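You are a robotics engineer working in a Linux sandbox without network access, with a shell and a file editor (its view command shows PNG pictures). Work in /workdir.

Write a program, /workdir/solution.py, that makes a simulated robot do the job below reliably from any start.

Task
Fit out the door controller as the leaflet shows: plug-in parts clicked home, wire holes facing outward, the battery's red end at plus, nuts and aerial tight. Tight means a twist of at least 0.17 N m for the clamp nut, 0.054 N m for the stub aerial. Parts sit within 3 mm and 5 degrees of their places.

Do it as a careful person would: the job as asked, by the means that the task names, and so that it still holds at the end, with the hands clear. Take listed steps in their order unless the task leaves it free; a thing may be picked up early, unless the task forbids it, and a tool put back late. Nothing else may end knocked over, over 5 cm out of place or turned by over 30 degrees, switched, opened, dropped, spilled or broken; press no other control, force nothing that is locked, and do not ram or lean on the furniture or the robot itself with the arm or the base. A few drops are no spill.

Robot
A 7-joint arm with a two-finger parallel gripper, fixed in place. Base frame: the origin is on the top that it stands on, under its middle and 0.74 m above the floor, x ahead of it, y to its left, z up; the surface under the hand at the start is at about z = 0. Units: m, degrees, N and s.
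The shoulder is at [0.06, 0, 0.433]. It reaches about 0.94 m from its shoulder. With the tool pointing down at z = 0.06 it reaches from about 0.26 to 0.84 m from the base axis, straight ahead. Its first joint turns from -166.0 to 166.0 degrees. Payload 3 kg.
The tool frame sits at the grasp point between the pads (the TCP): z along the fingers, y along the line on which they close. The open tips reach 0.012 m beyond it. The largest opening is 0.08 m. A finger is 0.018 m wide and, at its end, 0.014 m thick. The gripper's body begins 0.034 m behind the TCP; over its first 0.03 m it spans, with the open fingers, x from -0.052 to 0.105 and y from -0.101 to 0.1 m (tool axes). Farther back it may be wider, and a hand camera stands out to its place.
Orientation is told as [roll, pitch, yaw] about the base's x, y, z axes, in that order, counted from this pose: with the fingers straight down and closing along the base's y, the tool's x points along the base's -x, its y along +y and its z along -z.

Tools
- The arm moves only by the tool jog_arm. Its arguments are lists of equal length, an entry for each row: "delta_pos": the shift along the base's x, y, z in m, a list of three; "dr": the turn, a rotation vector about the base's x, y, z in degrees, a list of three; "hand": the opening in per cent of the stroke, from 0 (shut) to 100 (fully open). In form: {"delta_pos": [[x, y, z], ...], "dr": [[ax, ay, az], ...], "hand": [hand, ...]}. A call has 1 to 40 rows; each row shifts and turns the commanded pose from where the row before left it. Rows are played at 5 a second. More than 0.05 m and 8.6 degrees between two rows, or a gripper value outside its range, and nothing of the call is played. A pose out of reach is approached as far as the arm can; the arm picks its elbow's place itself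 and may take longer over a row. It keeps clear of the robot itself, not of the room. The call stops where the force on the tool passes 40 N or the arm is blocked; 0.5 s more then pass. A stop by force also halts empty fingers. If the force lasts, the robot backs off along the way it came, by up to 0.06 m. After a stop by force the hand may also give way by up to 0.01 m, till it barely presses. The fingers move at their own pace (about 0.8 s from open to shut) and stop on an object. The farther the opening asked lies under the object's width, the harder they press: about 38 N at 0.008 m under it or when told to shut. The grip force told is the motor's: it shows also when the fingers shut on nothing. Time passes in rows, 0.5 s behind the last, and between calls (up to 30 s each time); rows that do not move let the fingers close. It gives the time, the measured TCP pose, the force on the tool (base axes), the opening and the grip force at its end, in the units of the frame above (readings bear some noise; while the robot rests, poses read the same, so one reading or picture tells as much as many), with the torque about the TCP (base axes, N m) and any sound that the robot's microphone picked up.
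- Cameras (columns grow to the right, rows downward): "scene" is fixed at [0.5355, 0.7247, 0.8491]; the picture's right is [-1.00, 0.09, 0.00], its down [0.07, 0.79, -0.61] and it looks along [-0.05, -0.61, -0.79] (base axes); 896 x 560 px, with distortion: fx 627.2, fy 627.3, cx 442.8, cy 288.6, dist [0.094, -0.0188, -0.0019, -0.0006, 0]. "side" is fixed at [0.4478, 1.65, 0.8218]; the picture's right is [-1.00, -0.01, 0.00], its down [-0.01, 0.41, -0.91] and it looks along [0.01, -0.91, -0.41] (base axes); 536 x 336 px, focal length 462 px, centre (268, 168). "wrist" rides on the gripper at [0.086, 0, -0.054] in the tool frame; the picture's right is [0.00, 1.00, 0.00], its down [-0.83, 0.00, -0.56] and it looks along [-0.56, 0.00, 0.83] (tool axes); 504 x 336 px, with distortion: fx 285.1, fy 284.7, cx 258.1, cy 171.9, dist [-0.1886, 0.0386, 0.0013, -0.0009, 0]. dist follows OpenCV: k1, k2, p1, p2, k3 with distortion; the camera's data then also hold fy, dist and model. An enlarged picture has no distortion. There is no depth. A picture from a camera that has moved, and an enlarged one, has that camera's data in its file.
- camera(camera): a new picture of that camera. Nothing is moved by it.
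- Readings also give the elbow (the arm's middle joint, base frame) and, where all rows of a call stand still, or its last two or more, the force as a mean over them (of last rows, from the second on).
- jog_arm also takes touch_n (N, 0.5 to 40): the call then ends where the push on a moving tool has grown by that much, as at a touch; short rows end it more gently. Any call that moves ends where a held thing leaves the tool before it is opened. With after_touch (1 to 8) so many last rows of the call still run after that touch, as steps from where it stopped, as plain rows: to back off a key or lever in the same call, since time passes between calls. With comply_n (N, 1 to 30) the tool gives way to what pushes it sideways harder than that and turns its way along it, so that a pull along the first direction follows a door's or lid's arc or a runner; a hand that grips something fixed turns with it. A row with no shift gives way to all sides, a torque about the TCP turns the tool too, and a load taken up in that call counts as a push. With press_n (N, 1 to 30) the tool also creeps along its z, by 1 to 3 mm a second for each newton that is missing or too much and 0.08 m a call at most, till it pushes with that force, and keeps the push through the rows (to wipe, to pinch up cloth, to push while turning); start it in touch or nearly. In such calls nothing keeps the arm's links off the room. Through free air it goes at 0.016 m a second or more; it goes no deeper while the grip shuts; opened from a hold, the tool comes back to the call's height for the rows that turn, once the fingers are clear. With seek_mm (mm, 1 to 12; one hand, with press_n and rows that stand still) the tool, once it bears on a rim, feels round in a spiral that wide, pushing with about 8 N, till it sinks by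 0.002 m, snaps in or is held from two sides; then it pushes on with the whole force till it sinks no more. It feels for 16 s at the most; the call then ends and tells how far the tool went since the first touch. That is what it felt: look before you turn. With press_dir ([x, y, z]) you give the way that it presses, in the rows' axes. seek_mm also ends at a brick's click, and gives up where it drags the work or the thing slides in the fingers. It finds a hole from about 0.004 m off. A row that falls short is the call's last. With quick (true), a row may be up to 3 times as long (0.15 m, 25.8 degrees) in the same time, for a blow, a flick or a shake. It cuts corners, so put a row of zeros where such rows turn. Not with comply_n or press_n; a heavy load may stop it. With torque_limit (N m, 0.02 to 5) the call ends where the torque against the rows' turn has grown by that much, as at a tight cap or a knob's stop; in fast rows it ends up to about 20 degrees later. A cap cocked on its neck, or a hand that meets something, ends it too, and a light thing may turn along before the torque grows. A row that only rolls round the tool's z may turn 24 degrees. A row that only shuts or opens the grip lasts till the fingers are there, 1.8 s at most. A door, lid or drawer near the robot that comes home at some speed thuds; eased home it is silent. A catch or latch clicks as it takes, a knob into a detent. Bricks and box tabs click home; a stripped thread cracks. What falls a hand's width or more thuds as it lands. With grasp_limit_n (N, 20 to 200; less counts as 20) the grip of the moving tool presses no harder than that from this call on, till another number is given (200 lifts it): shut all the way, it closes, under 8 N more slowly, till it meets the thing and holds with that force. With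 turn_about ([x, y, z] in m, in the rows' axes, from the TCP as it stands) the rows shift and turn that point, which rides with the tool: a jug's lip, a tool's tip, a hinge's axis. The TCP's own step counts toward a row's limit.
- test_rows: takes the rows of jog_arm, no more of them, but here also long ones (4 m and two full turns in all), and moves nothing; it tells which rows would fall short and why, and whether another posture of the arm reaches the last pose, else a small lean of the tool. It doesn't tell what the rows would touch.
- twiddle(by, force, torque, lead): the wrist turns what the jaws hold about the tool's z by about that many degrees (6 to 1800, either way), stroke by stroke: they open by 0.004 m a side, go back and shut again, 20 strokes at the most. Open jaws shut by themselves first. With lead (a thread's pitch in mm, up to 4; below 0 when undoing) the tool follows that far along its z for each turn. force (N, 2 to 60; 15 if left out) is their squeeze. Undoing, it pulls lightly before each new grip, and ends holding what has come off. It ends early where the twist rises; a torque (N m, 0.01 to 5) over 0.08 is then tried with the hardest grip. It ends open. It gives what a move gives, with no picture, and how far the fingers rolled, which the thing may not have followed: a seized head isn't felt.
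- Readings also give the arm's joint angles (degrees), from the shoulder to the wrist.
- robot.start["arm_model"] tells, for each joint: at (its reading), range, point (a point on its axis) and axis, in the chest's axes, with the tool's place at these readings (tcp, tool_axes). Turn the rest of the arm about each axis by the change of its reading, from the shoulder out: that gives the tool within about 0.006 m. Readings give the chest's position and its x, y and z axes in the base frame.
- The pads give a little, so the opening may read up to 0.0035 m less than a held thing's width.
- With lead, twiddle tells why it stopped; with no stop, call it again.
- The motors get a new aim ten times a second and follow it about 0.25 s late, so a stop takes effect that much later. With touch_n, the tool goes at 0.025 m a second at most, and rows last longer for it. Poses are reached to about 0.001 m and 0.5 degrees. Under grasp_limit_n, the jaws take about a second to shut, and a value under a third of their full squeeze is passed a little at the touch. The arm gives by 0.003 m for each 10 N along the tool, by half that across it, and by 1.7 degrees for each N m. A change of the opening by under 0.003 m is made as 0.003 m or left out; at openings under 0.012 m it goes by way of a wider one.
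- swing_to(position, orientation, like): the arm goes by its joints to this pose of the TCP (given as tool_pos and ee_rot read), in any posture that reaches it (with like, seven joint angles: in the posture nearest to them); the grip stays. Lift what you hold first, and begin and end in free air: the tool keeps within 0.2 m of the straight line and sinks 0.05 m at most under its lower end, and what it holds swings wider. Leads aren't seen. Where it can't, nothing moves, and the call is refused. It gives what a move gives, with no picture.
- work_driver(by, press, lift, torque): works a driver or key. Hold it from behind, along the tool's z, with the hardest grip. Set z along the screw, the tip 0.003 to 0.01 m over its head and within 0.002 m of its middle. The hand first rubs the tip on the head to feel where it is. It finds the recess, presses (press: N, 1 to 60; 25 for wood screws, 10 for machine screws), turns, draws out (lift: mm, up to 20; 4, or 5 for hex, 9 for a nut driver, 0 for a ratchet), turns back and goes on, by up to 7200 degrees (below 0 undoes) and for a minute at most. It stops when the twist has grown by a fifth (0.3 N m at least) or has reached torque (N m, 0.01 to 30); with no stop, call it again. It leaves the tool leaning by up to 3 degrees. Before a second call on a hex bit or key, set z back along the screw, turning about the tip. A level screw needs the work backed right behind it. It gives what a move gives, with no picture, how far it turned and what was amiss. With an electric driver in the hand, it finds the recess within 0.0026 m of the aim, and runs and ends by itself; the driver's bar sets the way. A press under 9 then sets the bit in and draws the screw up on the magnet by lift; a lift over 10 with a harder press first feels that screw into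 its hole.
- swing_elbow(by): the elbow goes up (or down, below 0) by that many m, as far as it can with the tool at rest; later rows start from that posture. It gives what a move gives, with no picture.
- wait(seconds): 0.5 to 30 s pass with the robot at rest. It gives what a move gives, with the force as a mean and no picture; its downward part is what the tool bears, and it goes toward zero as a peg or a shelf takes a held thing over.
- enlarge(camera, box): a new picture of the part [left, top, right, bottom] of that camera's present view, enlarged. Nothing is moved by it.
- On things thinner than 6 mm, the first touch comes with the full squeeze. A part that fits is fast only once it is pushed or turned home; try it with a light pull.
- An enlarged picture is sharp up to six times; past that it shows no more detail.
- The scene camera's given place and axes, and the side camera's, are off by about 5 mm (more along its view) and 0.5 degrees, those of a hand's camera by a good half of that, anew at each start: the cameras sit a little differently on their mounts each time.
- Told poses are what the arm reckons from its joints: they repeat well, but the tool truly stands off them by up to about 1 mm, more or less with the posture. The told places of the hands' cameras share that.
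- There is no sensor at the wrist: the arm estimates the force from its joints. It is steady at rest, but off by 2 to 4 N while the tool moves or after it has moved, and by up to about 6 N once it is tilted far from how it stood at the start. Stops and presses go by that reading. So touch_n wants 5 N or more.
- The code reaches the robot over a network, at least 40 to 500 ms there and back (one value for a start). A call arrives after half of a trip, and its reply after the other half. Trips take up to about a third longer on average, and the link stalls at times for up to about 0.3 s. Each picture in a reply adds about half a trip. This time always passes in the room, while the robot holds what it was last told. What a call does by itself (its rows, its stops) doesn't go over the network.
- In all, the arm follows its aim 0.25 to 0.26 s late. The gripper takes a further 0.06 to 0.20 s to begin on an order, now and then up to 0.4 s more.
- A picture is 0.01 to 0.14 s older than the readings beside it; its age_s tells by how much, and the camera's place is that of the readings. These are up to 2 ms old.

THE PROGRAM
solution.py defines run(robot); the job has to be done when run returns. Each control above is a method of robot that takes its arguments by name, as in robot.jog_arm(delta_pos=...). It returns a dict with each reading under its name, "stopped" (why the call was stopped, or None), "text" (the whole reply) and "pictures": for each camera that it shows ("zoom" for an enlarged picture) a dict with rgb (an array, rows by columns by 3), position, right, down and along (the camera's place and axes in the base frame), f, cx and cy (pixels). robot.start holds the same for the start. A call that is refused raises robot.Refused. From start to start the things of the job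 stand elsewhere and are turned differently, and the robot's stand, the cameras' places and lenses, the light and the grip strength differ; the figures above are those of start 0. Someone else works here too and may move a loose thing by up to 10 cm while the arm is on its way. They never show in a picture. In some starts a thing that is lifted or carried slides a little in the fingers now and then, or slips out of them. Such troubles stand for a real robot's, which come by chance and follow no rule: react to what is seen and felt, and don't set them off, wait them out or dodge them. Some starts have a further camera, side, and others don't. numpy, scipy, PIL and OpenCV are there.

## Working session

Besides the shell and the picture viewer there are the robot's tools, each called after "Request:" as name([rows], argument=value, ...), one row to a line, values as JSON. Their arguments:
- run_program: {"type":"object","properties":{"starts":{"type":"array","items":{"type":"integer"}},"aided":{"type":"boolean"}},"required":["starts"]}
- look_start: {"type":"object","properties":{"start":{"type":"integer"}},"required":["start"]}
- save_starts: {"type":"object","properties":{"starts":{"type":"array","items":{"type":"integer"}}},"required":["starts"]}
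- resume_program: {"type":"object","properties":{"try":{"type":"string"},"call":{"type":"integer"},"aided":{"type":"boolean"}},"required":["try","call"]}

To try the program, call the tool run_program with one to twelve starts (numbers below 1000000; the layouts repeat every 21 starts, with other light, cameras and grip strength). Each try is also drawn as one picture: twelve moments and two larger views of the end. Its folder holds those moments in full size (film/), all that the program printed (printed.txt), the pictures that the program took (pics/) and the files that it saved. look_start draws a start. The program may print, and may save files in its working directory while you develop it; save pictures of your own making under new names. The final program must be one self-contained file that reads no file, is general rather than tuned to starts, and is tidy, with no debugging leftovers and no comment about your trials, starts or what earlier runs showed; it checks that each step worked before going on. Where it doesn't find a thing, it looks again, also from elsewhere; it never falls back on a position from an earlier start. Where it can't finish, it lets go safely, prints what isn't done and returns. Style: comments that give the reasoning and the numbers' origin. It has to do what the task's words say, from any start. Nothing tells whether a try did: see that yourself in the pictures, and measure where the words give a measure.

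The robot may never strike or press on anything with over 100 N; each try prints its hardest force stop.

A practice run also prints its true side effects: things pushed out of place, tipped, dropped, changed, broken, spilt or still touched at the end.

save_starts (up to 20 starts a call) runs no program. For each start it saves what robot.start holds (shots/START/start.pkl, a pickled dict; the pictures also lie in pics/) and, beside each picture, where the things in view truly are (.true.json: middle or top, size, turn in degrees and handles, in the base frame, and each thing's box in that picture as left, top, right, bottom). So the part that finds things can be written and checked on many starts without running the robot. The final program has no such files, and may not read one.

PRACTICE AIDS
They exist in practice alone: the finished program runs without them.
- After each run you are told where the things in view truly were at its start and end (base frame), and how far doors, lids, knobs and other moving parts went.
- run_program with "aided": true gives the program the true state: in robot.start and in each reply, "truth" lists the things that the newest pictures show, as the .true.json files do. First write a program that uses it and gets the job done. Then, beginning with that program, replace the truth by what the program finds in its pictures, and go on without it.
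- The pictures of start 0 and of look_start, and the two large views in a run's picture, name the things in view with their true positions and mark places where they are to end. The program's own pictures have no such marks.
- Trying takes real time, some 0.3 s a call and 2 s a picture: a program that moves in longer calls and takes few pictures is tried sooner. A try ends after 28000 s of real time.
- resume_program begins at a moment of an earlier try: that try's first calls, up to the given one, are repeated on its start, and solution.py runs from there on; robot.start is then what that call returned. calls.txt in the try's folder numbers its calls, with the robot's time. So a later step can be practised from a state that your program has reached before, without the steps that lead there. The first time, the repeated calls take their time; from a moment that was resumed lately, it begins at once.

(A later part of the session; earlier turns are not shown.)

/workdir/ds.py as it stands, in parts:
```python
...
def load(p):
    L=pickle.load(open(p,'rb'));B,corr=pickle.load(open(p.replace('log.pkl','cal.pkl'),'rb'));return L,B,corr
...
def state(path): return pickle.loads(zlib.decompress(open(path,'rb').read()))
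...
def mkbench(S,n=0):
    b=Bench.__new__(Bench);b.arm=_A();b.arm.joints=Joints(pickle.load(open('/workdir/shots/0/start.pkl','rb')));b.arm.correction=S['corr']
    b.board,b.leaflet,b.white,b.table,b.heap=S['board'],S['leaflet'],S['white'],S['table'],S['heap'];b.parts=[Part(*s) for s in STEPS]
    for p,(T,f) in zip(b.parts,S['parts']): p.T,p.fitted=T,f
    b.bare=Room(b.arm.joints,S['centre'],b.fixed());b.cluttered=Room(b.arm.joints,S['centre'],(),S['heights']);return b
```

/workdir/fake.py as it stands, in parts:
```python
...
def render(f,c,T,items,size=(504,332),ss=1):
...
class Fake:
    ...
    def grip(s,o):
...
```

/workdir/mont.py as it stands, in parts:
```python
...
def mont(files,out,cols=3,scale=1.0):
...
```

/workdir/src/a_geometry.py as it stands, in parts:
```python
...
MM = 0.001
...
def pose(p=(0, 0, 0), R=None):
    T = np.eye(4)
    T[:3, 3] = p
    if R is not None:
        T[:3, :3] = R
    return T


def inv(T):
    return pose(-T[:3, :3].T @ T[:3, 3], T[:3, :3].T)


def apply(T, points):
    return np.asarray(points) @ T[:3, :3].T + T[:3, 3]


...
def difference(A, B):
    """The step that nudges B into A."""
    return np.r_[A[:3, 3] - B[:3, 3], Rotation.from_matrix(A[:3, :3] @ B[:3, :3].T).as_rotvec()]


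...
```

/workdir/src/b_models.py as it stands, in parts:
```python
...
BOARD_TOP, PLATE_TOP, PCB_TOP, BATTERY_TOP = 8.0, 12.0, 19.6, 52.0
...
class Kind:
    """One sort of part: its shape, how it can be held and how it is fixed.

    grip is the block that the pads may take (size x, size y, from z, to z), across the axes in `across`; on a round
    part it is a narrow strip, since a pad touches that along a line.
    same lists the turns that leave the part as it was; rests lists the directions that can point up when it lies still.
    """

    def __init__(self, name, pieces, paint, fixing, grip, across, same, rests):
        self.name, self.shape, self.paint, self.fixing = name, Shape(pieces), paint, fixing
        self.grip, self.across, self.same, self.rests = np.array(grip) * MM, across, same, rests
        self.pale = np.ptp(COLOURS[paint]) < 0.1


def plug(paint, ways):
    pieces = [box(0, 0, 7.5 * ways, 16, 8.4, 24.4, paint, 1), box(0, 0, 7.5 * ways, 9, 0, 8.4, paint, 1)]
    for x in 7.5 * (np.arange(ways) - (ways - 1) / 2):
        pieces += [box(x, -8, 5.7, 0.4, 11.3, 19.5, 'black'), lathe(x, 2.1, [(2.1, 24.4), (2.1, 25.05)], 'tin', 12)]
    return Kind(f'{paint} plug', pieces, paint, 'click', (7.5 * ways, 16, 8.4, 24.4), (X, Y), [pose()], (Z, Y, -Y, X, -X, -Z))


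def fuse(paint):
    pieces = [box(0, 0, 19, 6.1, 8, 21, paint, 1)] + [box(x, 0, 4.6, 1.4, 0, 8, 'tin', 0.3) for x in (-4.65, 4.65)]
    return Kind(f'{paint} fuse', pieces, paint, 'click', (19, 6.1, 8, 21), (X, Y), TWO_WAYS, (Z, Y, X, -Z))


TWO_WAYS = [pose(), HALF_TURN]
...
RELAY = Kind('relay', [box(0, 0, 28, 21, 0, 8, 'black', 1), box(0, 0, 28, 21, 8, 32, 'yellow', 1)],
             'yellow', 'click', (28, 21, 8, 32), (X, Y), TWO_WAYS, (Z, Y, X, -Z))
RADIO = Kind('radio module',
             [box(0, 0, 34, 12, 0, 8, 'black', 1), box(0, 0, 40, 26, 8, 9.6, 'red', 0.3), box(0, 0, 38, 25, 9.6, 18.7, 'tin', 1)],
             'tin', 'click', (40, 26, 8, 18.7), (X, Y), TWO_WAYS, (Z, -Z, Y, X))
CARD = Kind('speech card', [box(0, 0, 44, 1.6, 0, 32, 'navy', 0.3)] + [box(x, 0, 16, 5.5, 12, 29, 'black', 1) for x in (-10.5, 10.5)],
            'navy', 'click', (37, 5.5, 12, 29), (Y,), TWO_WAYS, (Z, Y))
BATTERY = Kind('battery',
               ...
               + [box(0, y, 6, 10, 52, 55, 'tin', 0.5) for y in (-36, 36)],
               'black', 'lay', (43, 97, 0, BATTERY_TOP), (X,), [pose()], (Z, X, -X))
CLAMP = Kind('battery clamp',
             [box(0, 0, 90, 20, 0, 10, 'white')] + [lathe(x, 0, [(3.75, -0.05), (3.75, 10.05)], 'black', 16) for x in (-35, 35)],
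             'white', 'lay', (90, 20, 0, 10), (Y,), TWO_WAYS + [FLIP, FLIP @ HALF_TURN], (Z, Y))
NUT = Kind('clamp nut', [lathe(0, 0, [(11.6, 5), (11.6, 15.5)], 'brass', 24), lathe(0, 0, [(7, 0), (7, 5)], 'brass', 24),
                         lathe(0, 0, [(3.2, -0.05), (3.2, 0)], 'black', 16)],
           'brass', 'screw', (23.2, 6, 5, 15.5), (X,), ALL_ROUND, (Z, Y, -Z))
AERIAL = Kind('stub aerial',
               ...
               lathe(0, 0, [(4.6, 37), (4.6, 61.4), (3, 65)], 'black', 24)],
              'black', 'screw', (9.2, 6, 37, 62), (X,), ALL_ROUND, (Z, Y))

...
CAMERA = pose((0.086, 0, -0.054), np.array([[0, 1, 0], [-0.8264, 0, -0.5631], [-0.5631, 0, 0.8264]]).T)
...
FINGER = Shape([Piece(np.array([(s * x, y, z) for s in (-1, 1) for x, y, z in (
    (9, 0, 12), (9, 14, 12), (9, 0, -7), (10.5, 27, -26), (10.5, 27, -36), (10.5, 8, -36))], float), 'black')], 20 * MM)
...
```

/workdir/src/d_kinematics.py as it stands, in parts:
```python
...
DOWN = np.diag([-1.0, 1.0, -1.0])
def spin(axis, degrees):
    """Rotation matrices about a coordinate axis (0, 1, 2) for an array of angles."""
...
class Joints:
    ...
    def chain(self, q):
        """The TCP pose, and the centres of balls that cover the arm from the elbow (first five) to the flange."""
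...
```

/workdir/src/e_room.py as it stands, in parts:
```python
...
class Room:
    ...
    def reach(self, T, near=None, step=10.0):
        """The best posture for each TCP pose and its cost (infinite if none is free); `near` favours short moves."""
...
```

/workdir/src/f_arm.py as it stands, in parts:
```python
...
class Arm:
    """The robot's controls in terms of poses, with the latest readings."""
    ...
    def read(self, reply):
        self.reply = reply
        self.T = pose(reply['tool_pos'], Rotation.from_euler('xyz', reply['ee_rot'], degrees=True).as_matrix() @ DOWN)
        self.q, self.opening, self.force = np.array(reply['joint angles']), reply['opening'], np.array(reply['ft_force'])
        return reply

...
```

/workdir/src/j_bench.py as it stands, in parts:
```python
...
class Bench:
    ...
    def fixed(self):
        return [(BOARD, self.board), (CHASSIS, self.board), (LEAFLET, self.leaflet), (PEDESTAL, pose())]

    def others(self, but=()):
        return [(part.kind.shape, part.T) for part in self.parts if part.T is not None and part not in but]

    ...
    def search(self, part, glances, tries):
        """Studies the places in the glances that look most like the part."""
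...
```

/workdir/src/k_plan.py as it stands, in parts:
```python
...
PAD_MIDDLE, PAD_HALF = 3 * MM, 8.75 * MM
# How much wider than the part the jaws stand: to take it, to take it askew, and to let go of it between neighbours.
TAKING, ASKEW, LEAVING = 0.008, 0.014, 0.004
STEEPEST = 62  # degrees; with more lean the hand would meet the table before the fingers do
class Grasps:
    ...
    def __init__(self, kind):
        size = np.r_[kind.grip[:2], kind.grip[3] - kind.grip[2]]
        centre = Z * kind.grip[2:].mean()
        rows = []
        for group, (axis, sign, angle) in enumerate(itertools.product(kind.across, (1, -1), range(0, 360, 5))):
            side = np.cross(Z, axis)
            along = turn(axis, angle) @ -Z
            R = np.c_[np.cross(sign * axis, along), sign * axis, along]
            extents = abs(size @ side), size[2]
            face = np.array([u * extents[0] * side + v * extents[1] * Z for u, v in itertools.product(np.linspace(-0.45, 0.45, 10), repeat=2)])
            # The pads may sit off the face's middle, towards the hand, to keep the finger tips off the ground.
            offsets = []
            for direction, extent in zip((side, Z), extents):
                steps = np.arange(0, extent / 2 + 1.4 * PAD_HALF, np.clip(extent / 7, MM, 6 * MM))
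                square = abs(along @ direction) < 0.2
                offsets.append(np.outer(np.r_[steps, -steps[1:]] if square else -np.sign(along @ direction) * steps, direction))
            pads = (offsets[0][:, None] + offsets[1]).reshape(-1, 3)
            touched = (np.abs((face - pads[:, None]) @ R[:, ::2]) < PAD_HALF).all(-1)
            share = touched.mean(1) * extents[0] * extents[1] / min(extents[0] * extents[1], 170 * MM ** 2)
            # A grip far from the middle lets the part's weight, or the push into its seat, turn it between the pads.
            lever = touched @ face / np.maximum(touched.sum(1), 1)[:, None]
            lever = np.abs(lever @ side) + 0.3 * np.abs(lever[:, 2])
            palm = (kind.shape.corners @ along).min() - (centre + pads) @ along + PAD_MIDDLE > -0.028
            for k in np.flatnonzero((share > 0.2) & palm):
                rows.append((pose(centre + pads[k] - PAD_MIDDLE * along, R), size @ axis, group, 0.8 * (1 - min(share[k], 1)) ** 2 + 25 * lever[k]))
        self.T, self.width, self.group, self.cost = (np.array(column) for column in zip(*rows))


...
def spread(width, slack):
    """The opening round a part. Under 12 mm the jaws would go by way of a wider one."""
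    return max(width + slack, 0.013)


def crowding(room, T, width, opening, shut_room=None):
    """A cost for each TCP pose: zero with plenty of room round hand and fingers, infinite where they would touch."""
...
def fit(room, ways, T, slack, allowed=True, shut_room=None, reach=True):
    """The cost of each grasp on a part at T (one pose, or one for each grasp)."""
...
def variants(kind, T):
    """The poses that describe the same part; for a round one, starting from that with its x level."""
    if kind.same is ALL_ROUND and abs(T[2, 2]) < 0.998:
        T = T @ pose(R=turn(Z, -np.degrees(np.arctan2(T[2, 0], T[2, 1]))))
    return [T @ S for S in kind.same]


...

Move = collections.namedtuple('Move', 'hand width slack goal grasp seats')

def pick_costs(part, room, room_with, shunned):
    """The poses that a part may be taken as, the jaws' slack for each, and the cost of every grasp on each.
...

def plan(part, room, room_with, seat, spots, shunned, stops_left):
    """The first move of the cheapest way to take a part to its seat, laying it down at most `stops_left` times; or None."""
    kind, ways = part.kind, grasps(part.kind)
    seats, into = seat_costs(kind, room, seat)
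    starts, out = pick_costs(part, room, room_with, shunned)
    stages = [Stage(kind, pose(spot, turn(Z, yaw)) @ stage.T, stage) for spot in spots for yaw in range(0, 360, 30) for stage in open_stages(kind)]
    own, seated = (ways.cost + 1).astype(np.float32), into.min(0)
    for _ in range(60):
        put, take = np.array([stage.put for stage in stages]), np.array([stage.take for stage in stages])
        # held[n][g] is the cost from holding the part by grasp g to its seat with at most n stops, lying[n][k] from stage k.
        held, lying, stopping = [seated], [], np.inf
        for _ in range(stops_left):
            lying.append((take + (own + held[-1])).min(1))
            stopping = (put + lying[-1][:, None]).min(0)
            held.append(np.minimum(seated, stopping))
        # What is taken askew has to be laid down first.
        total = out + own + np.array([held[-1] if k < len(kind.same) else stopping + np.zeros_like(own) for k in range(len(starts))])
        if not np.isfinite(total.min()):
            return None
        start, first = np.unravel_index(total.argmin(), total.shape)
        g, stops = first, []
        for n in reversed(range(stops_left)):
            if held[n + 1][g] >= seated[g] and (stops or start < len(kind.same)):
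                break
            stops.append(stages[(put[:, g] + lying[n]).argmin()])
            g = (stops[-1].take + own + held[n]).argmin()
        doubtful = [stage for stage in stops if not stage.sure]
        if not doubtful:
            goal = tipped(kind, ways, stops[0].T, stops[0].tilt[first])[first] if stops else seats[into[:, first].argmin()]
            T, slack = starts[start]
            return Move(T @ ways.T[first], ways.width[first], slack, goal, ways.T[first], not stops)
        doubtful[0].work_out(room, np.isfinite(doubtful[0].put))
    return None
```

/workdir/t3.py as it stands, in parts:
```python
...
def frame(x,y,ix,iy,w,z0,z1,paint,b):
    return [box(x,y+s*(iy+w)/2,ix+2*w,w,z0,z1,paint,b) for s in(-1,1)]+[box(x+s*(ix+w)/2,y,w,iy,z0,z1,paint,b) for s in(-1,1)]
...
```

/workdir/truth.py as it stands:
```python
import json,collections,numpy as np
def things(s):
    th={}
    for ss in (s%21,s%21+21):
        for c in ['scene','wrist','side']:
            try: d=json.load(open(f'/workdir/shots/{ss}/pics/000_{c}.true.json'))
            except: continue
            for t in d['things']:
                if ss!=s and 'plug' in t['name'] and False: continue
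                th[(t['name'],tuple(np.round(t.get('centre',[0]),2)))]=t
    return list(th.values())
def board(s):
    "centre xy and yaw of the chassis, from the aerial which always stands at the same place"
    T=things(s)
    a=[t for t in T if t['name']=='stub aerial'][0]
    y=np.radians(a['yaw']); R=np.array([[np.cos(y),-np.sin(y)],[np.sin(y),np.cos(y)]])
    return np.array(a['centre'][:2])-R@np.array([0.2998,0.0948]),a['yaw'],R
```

View /workdir/v/m1.png

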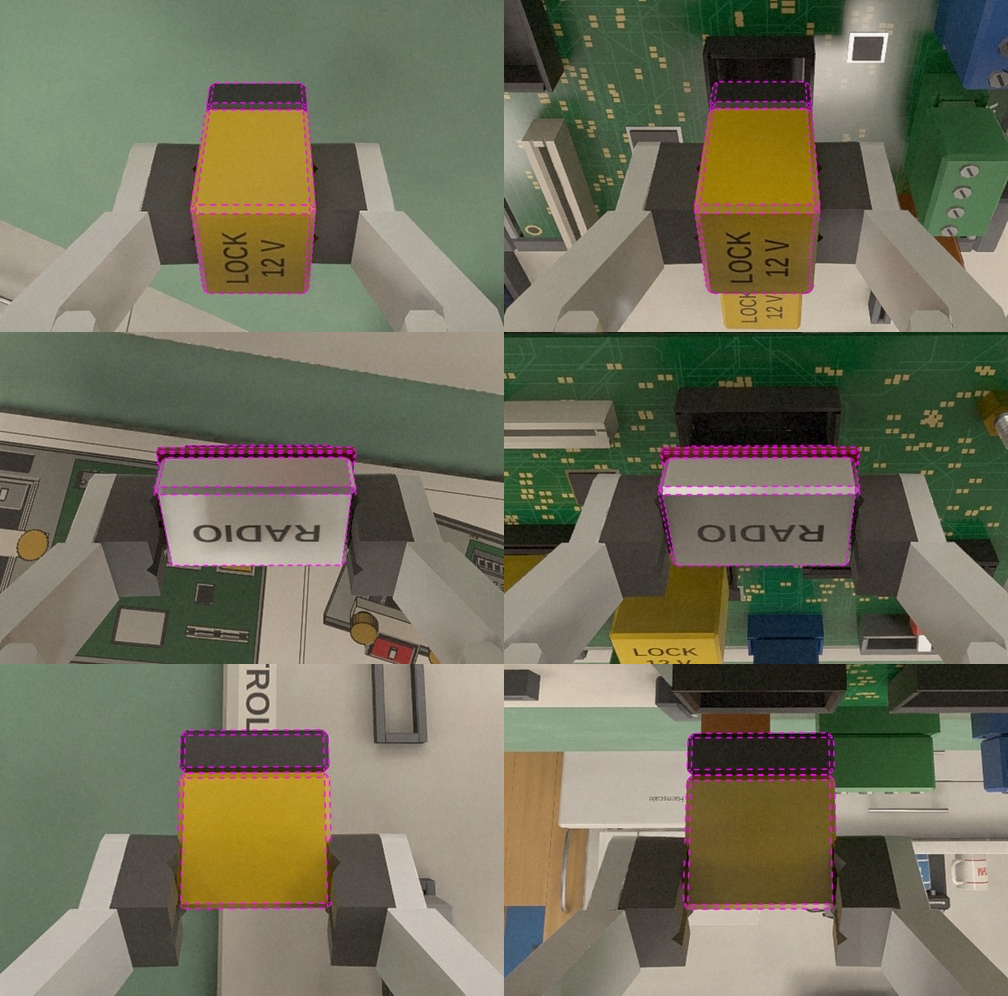

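```bash
cd /workdir && python3 - <<'E'
from ds import *
import re
d='runs/011_start12/'
np.set_printoptions(precision=2,suppress=True,linewidth=200)
st=pickle.load(open('shots/12/start.pkl','rb'))
class R: start=st
arm=Arm(R)
txt={int(l.split()[0]):l for l in open(d+'texts.txt')}
def TT(n):
    l=txt[n];p=eval(re.search(r'tool_pos: (\[.*?\])',l)[1]);r=eval(re.search(r'ee_rot: (\[.*?\])',l)[1]);q=eval(re.search(r'joint angles: (\[.*?\])',l)[1])
    return pose(p,Rotation.from_euler('xyz',r,degrees=True).as_matrix()@DOWN),np.array(q)
U6=np.array([1e3,1e3,1e3,57.3,57.3,57.3])
for n,c in ((207,1668),(208,1671),(209,1671),(211,1688),(212,1692),(193,1584),(194,1588),(192,1578),(206,1662),(210,1682)):
    D=pickle.load(open(glob.glob(d+f'd{n}_*.pkl')[0],'rb'))
    T,q=TT(c)
    for v in D['views']:
        C=v['told']@inv(arm.mount);print(n,txt[c].split()[1],difference(C,T)*U6,'fk',difference(arm.joints.chain(q)[0],T)*U6)
for c in (1670,1671,1675,1676,1677,1678): print(c,txt[c][:330])
E
ls runs/011_start12/pics | tail -2; cat runs/011_start12/pics/$(ls runs/011_start12/pics | grep json | tail -1); grep -n "enlarge" runs/011_start12/calls.txt | tail -2
```

```text
207 jog_arm [-1.1   0.39 -0.06  0.19 -0.01  0.02] fk [-0.08 -0.72  0.03 -0.04 -0.01  0.03]
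208 jog_arm [ 0.03  0.04 -0.31 -0.   -0.04 -0.11] fk [ 0.23 -0.02  0.52  0.04 -0.03 -0.1 ]
209 jog_arm [ 0.16 -0.09 -0.21 -0.   -0.04 -0.13] fk [ 0.23 -0.02  0.52  0.04 -0.03 -0.1 ]
209 jog_arm [ 0.15  0.02 -0.21 -0.   -0.04 -0.12] fk [ 0.23 -0.02  0.52  0.04 -0.03 -0.1 ]
211 jog_arm [-0.08 -0.43 -0.15 -0.03  0.02  0.  ] fk [-0.19 -0.25 -0.3  -0.    0.06  0.06]
212 jog_arm [-0.67  0.53 -0.38  0.11 -0.05  0.  ] fk [-0.47  0.01 -0.28  0.01  0.02  0.08]
193 jog_arm [-0.6   0.37  0.12  0.16  0.    0.03] fk [ 0.01 -0.51 -0.5  -0.07  0.01 -0.01]
194 jog_arm [-0.15  0.14 -0.16  0.15 -0.13 -0.17] fk [-0.36 -0.32 -0.08  0.02 -0.02  0.04]
192 swing_to [-0.92 -0.08 -0.3  -0.01  0.04  0.07] fk [ 0.66 -0.75  0.39 -0.03  0.    0.04]
206 swing_to [-0.36 -0.05 -0.1   0.19 -0.03 -0.22] fk [ 0.2  -0.27  0.08  0.   -0.01 -0.07]
210 swing_to [-0.26 -0.   -0.09 -0.16  0.02  0.24] fk [ 0.3   0.44 -0.    0.02 -0.05  0.06]
1670 1670 swing_to {} [0.]  time_s: 2736.9 | tool_pos: [0.4906, 0.1708, 0.0992] | ee_rot: [0.0, 0.2, 45.4] | ft_force: [0.7, -0.6, 0.6] | ft_torque: [0.06, 0.02, -0.01] | opening: 0.0211 | finger_force: 35.0 | joint angles: [6.0, 30.0, 10.8, 139.4, -26.5, 12.4, -4.0] | elbow: [0.2851, 0.039, 0.666] | chest position: [0.0, -0.0002, 0.
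1671 1671 jog_arm {} [  0.04  -0.43 -41.44] 0.0 time_s: 2738.6 | tool_pos: [0.4906, 0.1703, 0.0575] | ee_rot: [-0.4, 0.0, 44.9] | ft_force: [0.6, -1.0, 0.0] | ft_torque: [0.15, -0.18, 0.05] | opening: 0.0211 | finger_force: 34.7 | joint angles: [11.0, 37.0, 5.4, 136.4, -28.9, 7.4, -0.8] | elbow: [0.3101, 0.0561, 0.636] | joints allow
1675 1675 jog_arm {} [ 1.46  0.33 -5.07] 0.0 time_s: 2742.0 | tool_pos: [0.4923, 0.1703, 0.0526] | ee_rot: [0.1, 0.4, 44.7] | ft_force: [-0.1, -1.5, 0.0] | ft_torque: [0.3, -0.09, 0.09] | opening: 0.0211 | finger_force: 34.6 | joint angles: [10.3, 38.0, 6.0, 135.5, -28.6, 8.0, -1.3] | elbow: [0.3128, 0.0553, 0.631] | joints allow a t
1676 1676 jog_arm {'touch_n': 8} [-0.24  0.33 -9.77] 0.0 time_s: 2743.7 | tool_pos: [0.4914, 0.1704, 0.0498] | ee_rot: [-0.4, 0.1, 44.8] | ft_force: [-0.8, -2.1, 2.5] | ft_torque: [0.26, -0.05, -0.03] | opening: 0.0211 | finger_force: 35.0 | joint angles: [11.6, 38.4, 4.8, 135.5, -29.0, 6.9, -0.6] | elbow: [0.3141, 0.059, 0.6287] | j
1677 1677 jog_arm {'touch_n': 30} [  0.66   0.23 -13.97] 0.0 time_s: 2746.1 | tool_pos: [0.4915, 0.1702, 0.0432] | ee_rot: [-0.1, -0.2, 45.3] | ft_force: [-9.2, -4.0, 23.7] | ft_torque: [0.41, 0.0, 0.25] | opening: 0.0211 | finger_force: 34.9 | joint angles: [11.5, 39.7, 4.7, 134.9, -29.3, 6.1, -1.1] | elbow: [0.3182, 0.059, 0.6238] 
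1678 1678 jog_arm {} [0. 0. 0.] 32.625 time_s: 2748.0 | tool_pos: [0.4915, 0.1702, 0.0431] | ee_rot: [-0.1, -0.1, 45.2] | ft_force: [0.4, -1.8, 0.2] | mean force: [0.3, -1.66, 0.59] | ft_torque: [0.29, 0.0, 0.19] | opening: 0.0258 | finger_force: 0.1 | joint angles: [11.5, 39.6, 4.7, 135.0, -29.3, 6.2, -1.0] | elbow: [0.3182, 0.059, 
999_zoom.json
999_zoom.png
{"position": [0.6868, 0.4559, 0.3877], "right": [-0.0519, -0.9552, -0.2913], "down": [-0.9843, -0.0003, 0.1763], "along": [-0.1684, 0.2959, -0.9402], "f": 407.7, "cx": 46.2, "cy": 316.9, "age_s": 0.029}2005:2005 3604.7 s enlarge
2006:2006 3605.2 s enlarge
```

```bash
cd /workdir && python3 - <<'E'
import re,numpy as np
np.set_printoptions(precision=2,suppress=True,linewidth=200)
rows=[]
for d in('runs/011_start12/','runs/011_start0/'):
  for l in open(d+'texts.txt'):
    p=np.array(eval(re.search(r'tool_pos: (\[.*?\])',l)[1]))*1e3
    k=l.split()[1];dp=re.search(r'\} \[(.*?)\]',l)[1].split()
    rows.append((k,np.array(dp,float),p,'stopped' in l or 'out of reach' in l,l.split()[0],np.array(eval(re.search(r'ee_rot: (\[.*?\])',l)[1]))))
inc=[];still=[]
for a,b,c in zip(rows,rows[1:],rows[2:]):
    if b[0]==c[0]=='jog_arm' and not b[3] and not c[3]:
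        i1=b[2]-a[2]-b[1];i2=c[2]-b[2]-c[1];inc.append((i1,i2))
    if b[0]=='jog_arm' and not b[1].any(): still.append(b[2]-a[2])
inc=np.array(inc);print(len(inc),inc.std(0),[np.corrcoef(inc[:,0,k],inc[:,1,k])[0,1] for k in range(3)]);print('still',np.std(still,0),np.abs(still).max(0))
n=0;cum=None
for a,b in zip(rows,rows[1:]):
    if b[0]=='jog_arm' and not b[3]:
        if cum is None: cum=a[2].copy();out=[a[0][:3]]
        cum+=b[1];out.append(f'{b[1].round()} e{(b[2]-cum).round(1)}')
    else:
        if cum is not None and len(out)>5 and n<8: print(*out);n+=1
        cum=None
E
grep -rl "enlarge" runs/00[3-7]*/printed.txt | head; python3 - <<'E'
import pickle
L=pickle.load(open('/workdir/runs/005_start7/log.pkl','rb'))
print(type(L),len(L));x=L[3] if isinstance(L,list) else None
print(x.keys() if hasattr(x,'keys') else type(x))
E
```

```text
328 [[ 0.51  0.46  2.24]
 [ 0.76  2.64 10.66]] [np.float64(-0.13601755229102275), np.float64(-0.053924599464479944), np.float64(-0.003762535775960363)]
still [0.22 0.28 0.32] [1.3 1.5 3.2]
swi [-1. -1.  0.] e[-0.3 -0.3 -0.1] [  0.   0. -44.] e[-0.2 -0.2  0.8] [ -0.  -0. -16.] e[-0.5  0.6  0.9] [0. 0. 0.] e[-0.7  0.6  0.6] [ 0.  0. 61.] e[-0.1  0.3  0.6]
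swi [-0. -0.  0.] e[0.7 0.2 0. ] [ -1.  -0. -53.] e[ 0.  -0.2 -0.2] [  1.   0. -15.] e[0.5 0.3 0.4] [0. 0. 0.] e[0.5 0.3 0.6] [ 0.  0. 69.] e[0.3 0.4 0.1]
swi [-0. -0.  0.] e[0. 0. 0.] [ -0.  -0. -45.] e[-0.2 -0.2 -0.2] [  0.   0. -15.] e[-0.6 -0.   0.2] [0. 0. 0.] e[ 0.1 -0.4 -0.2] [ 0.  0. 61.] e[-0.6 -0.6 -0.1]
swi [-0. -1.  0.] e[-0.2 -0.6  0. ] [  0.   1. -44.] e[ 0.1 -0.6 -0.5] [ -0.  -0. -15.] e[ 0.3 -0.8 -0.5] [0. 0. 0.] e[ 0.3 -0.8 -0.4] [ 0.  0. 61.] e[-0.3 -0.7 -1. ]
swi [1. 0. 0.] e[ 0.5 -0.1  0.2] [ -1.   0. -64.] e[ 0.2  0.2 -0.2] [ 0. -0. -5.] e[0.4 0.3 0.3] [0. 0. 0.] e[0.4 0.2 0.2] [ 0.  0. 67.] e[0.4 0.  0. ]
swi [-0.  1.  0.] e[-0.7  0.3  0.1] [  1.  -0. -48.] e[-0.3 -0.3 -0.5] [ -0.   1. -14.] e[0.  0.1 0.2] [0. 0. 0.] e[-0.1  0.  -0.1] [ 0.  0. 69.] e[-0.6  0.  -0.2]
swi [ 1. -1.  0.] e[ 0.4  0.1 -0.1] [ -0.  -0. -62.] e[ 0.3 -0.2 -0.1] [  0.   0. -15.] e[ 0.3  0.2 -0.6] [0. 0. 0.] e[ 0.2  0.2 -0.4] [ 0.  0. 50.] e[ 0.2  0.3 -0.6] [0. 0. 0.] e[ 0.2  0.3 -0.9] [ 0.  0. 30.] e[-0.6 -0.4 -0.7]
swi [-0. -0.  0.] e[-0.6  0.3 -0.1] [  1.  -0. -36.] e[-0.3  0.2 -0. ] [ -0.   0. -15.] e[-0.2 -0.2  0.4] [0. 0. 0.] e[-0.5 -0.1  0.5] [ 0.  0. 50.] e[-0.5  0.1  0.4]
runs/004_start0/printed.txt
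<class 'list'> 60
dict_keys(['name', 'cam', 'pic', 'p', 'R', 'q', 'truth', 'opening', 'box'])
```

```bash
cd /workdir && ./snap.sh before_rewrite >/dev/null
grep -h "out of reach" runs/*/texts.txt runs/*/printed.txt | head -3 | sed -E 's/.*(out of reach.{0,250}).*/\1/'
python3 - <<'E'
import re
p='src/b_models.py';s=open(p).read()
s=s.replace('''    grip is the block that the pads may take (size x, size y, from z, to z), across the axes in `across`; on a round
    part it is a narrow strip, since a pad touches that along a line.
''','''    grips lists the axes that the jaws may close along, each with the block that they take (size x, size y, from z,
    to z); on a round part that is a narrow strip, since a pad touches it along a line.
''')
s=s.replace('''fixing, grip, across, same, rests):''','''fixing, grips, same, rests):''')
s=s.replace('''self.grip, self.across, self.same, self.rests = np.array(grip) * MM, across, same, rests''','''self.grips, self.same, self.rests = grips, same, rests''')
s=s.replace('''def plug(paint, ways):''','''def both_ways(*block):
    return [(X, block), (Y, block)]


def plug(paint, ways):''')
s=s.replace("(7.5 * ways, 16, 8.4, 24.4), (X, Y),","both_ways(7.5 * ways, 16, 8.4, 24.4),")
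s=s.replace("(19, 6.1, 8, 21), (X, Y),","both_ways(19, 6.1, 8, 21),")
s=s.replace("(28, 21, 8, 32), (X, Y),","both_ways(28, 21, 8, 32),")
s=s.replace("(40, 26, 8, 18.7), (X, Y),","both_ways(40, 26, 8, 18.7),")
s=s.replace("(37, 5.5, 12, 29), (Y,),","[(Y, (37, 5.5, 12, 29)), (X, (44, 1.6, 9, 32))],")
s=s.replace("(43, 97, 0, BATTERY_TOP), (X,),","[(X, (43, 97, 0, BATTERY_TOP))],")
s=s.replace("(90, 20, 0, 10), (Y,),","[(Y, (90, 20, 0, 10))],")
s=s.replace("(23.2, 6, 5, 15.5), (X,),","[(X, (23.2, 6, 5, 15.5))],")
s=s.replace("(9.2, 6, 37, 62), (X,),","[(X, (9.2, 6, 37, 62))],")
open(p,'w').write(s)
p='src/k_plan.py';s=open(p).read()
s=s.replace('''# How much wider than the part the jaws stand: to take it, to take it askew, and to let go of it between neighbours.
TAKING, ASKEW, LEAVING = 0.008, 0.014, 0.004''','''# How much wider than the part the jaws stand: to take it, and to let go of it between neighbours.
TAKING, LEAVING = 0.008, 0.004''')
s=s.replace('''        size = np.r_[kind.grip[:2], kind.grip[3] - kind.grip[2]]
        centre = Z * kind.grip[2:].mean()
        rows = []
        for group, (axis, sign, angle) in enumerate(itertools.product(kind.across, (1, -1), range(0, 360, 5))):
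''','''        rows = []
        for group, ((axis, block), sign, angle) in enumerate(itertools.product(kind.grips, (1, -1), range(0, 360, 5))):
            size, centre = np.r_[block[:2], block[3] - block[2]] * MM, Z * np.mean(block[2:]) * MM
''')
s=s.replace('''            share = touched.mean(1) * extents[0] * extents[1] / min(extents[0] * extents[1], 170 * MM ** 2)
''','''            area = extents[0] * extents[1] / (170 * MM ** 2)
            share = np.minimum(touched.mean(1) * max(area, 1), 1)
''')
s=s.replace('''            for k in np.flatnonzero((share > 0.2) & palm):
                rows.append((pose(centre + pads[k] - PAD_MIDDLE * along, R), size @ axis, group, 0.8 * (1 - min(share[k], 1)) ** 2 + 25 * lever[k]))
''','''            cost = 0.8 * (1 - share) ** 2 + 25 * lever + 0.3 * max(1 - area, 0)
            for k in np.flatnonzero((share > 0.2) & palm):
                rows.append((pose(centre + pads[k] - PAD_MIDDLE * along, R), size @ axis, group, cost[k]))
''')
a=s.index("Move = collections");b=s.index("def plan(")
s=s[:a]+'''# hand is the TCP pose at which the jaws shut, from `opening` to about `width`; grasp is that pose in the part's frame.
# goal is the part's next pose, in its seat if `seats`; it is None where the part is only to be brought into the open.
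Move = collections.namedtuple('Move', 'hand width opening grasp goal seats')


def reluctance(hands, shunned):
    """A cost for being like one of the TCP poses that have failed before."""
    return sum(0.7 * (np.abs(hands - hand)[:, :3].max((1, 2)) < 0.2) for hand in shunned)


'''+s[b:]
s=s.replace('''    starts, out = pick_costs(part, room, room_with, shunned)
''','''    starts = variants(kind, part.T)
    out = np.array([fit(room_with, ways, T, TAKING, shut_room=room) + reluctance(T @ ways.T, shunned) for T in starts])
''')
s=s.replace("held, lying, stopping = [seated], [], np.inf","held, lying = [seated], []")
s=s.replace('''            stopping = (put + lying[-1][:, None]).min(0)
            held.append(np.minimum(seated, stopping))
        # What is taken askew has to be laid down first.
        total = out + own + np.array([held[-1] if k < len(kind.same) else stopping + np.zeros_like(own) for k in range(len(starts))])
''','''            held.append(np.minimum(seated, (put + lying[-1][:, None]).min(0)))
        total = out + own + held[-1]
''')
s=s.replace("if held[n + 1][g] >= seated[g] and (stops or start < len(kind.same)):","if held[n + 1][g] >= seated[g]:")
s=s.replace('''            T, slack = starts[start]
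            return Move(T @ ways.T[first], ways.width[first], slack, goal, ways.T[first], not stops)
''','''            width, grasp = ways.width[first], ways.T[first]
            return Move(starts[start] @ grasp, width, spread(width, TAKING), grasp, goal, not stops)
''')
s+='''

def snatch(part, room, room_with, shunned):
    """A move that only gets a part out of a tight place, the hand turned and tilted in any way that fits in there; or None.

    The pads need not meet its faces squarely: they turn it to themselves, or hold it by two corners.
    """
    shape = part.kind.shape
    points = apply(part.T, np.vstack([piece.rim(max(shape.radius / 9, 1.5 * MM)) for piece in shape.pieces])) - part.middle
    offsets = np.linspace(-1, 1, 9) * max(shape.radius - 0.008, 0.009)
    backs = np.array([-1.5, 0, 1, 2, 3, 4, 5, 6, 7, 8, 9, 10, 12, 14]) * MM + max(points[:, 2].max() - 0.012, 0)
    rows = []
    for yaw, lean, roll in itertools.product(range(0, 360, 10), (0, 15, 30, 45, -15, -30), (0, 10, -10, 20, -20)):
        R = spin(2, yaw) @ spin(1, -lean) @ spin(0, roll) @ DOWN
        x, y, z = (points @ R).T
        # The part's extent between the fingers, for each place of the pads and for their last few mm left out.
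        beside, beyond = np.abs(x - offsets[:, None]) - PAD_HALF, z + backs[:, None] - PAD_HALF
        sides = []
        for rim, tip in ((-MM, -MM), (1.5 * MM, 2 * MM), (0, 5 * MM)):
            inside = (beside[:, None] < -rim) & (beyond < -tip)
            sides.append([np.where(inside, s * y, -1).max(-1) for s in (1, -1)])
        width, firm, deep = np.sum(sides, 1).clip(0)
        askew = np.degrees(np.arccos(np.abs(R[:, 1] @ part.T[:3, :3]).max()))
        # Where the part is widest at the pads' very rim, the squeeze tends to drive it out.
        cost = (150 * (width - firm) + 0.5 * (1 - deep / np.maximum(width, MM)) + 20 * (np.abs(offsets)[:, None] + np.abs(backs))
                + askew / 60 + abs(lean) / 200 + abs(roll) / 50)
        for i, j in zip(*np.nonzero((firm > 0.7 * width) & (firm > 0.004) & (width < 0.06))):
            middle = (sides[0][0][i, j] - sides[0][1][i, j]) / 2
            rows.append((cost[i, j], width[i, j], *(R @ [offsets[i], middle, -backs[j] - PAD_MIDDLE]), *R.ravel()))
    rows = np.array(sorted(rows)).reshape(-1, 14)
    hands = np.tile(pose(), (len(rows), 1, 1))
    hands[:, :3, 3], hands[:, :3, :3] = part.middle + rows[:, 2:5], rows[:, 5:].reshape(-1, 3, 3)
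    own, widths = rows[:, 0] + reluctance(hands, shunned), np.round(rows[:, 1] / 0.002) * 0.002
    best, least = None, np.inf
    for first in range(0, len(rows), 3000):
        chunk = first + np.flatnonzero(own[first:first + 3000] < least)
        for width, slack in itertools.product(np.unique(widths[chunk]), (0.016, 0.01, 0.006)):
            i = chunk[widths[chunk] == width]
            cost = own[i] + crowding(room_with, hands[i], 0.7 * width, spread(width, slack), room) + 0.15 * (slack < TAKING)
            i, cost = i[cost < least], cost[cost < least]
            if len(i):
                cost += room.reach(hands[i])[1]
                if cost.min() < least:
                    hand, least = hands[i[cost.argmin()]], cost.min()
                    best = Move(hand, width, spread(width, slack), inv(part.T) @ hand, None, False)
    return best
'''
open(p,'w').write(s)
E
cat > t21.py <<'E'
from ds import *
import sys
from fake import render
np.set_printoptions(precision=2,suppress=True,linewidth=200)
cases=[('012_start4',0),('012_start13',1),('011_start12',1),('012_start7',None),('012_start11',None),('012_start14',None),('012_start10',11),('011_start0',0),('012_start11',1),('012_start14',3)]
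ims=[]
for d,k in cases:
    S=state(f'runs/{d}/stock.pkz');b=mkbench(S)
    if k is None: k=max((6,7),key=lambda i:apply(inv(b.board),b.parts[i].middle)[1])
    p=b.parts[k]
    for o in b.parts[:k]: o.T=b.board@o.seat
    room=b.room([p]);rw=b.room();t=time.process_time();m=snatch(p,room,rw,[])
    if m is None: print(d,p.kind.name,'NONE',time.process_time()-t);continue
    H=m.hand;print(d,p.kind.name,'lean',round(np.degrees(np.arcsin(H[2,0]))),'roll',round(np.degrees(np.arcsin(H[2,1]))),'w',m.width*1e3,m.opening*1e3,'mid in tool',apply(inv(H),p.middle)*1e3,'axis',m.grasp[:3,1],round(time.process_time()-t,1))
    C=H@CAMERA;items=b.fixed()+b.others()+[(FINGER,H@u@pose(Y*m.opening/2)) for u in TWO_WAYS]
    ims.append(render(330,[150,60],C,items,(300,240))[:,:,::-1])
mont(ims,'v/m1.png',5)
E
OMP_NUM_THREADS=1 python3 t21.py
```

```text
out of reach, approached as far as the arm can: row 8 (row 8: the arm would meet the robot's body; short by 0.011 m and 0.0 degrees) | joints allow a turn about the tool's z of: [250.0, -40.0] | chest position: [0.0001, -0.0001, 0.4331] | chest axes: [[1.0, 0.0,
out of reach, approached as far as the arm can: row 1 (row 1: the arm would meet the robot's body; short by 0.01 m and 0.0 degrees) | joints allow a turn about the tool's z of: [250.0, -40.0] | chest position: [0.0001, -0.0001, 0.4331] | chest axes: [[1.0, 0.0, 
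out of reach, approached as far as the arm can: row 1 (row 1: the arm would meet the robot's body; short by 0.01 m and 0.0 degrees) | joints allow a turn about the tool's z of: [250.0, -40.0] | chest position: [0.0001, -0.0001, 0.4331] | chest axes: [[1.0, 0.0, 
012_start4 red fuse lean 0 roll 0 w 22.0 38.0 mid in tool [ 0.   -0.04 10.  ] axis [0.05 0.   1.  ] 3.1
012_start13 purple fuse lean 0 roll 0 w 22.0 38.0 mid in tool [-4.5 -0.1 10. ] axis [0.04 0.   1.  ] 2.9
011_start12 purple fuse lean 0 roll 10 w 20.0 26.000000000000004 mid in tool [ 9.   0.4 11. ] axis [ 0.98  0.12 -0.15] 3.6
012_start7 relay lean 0 roll 0 w 34.0 50.0 mid in tool [0.   0.04 4.  ] axis [-0.08  0.   -1.  ] 4.4
012_start11 relay lean 15 roll 0 w 34.0 44.00000000000001 mid in tool [ 0.   -0.07 12.12] axis [-0.07 -0.03  1.  ] 4.1
012_start14 relay lean 15 roll 0 w 34.0 50.0 mid in tool [ 3.67  0.35 10.  ] axis [0.14 0.   0.99] 4.2
012_start10 battery clamp lean 0 roll 0 w 42.0 52.00000000000001 mid in tool [ 9.59 -8.59  8.  ] axis [0.69 0.73 0.  ] 1.7
011_start0 red fuse lean 0 roll 0 w 24.0 40.0 mid in tool [-6.75  0.53  8.  ] axis [ 0.25  0.01 -0.97] 2.6
012_start11 purple fuse lean 0 roll 10 w 22.0 32.0 mid in tool [ 0.   -0.43 12.  ] axis [ 0.06 -0.15  0.99] 2.7
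012_start14 blue plug lean 30 roll 0 w 28.0 44.0 mid in tool [-4.61  0.29  5.  ] axis [-0.2  -0.08  0.98] 5.2
```

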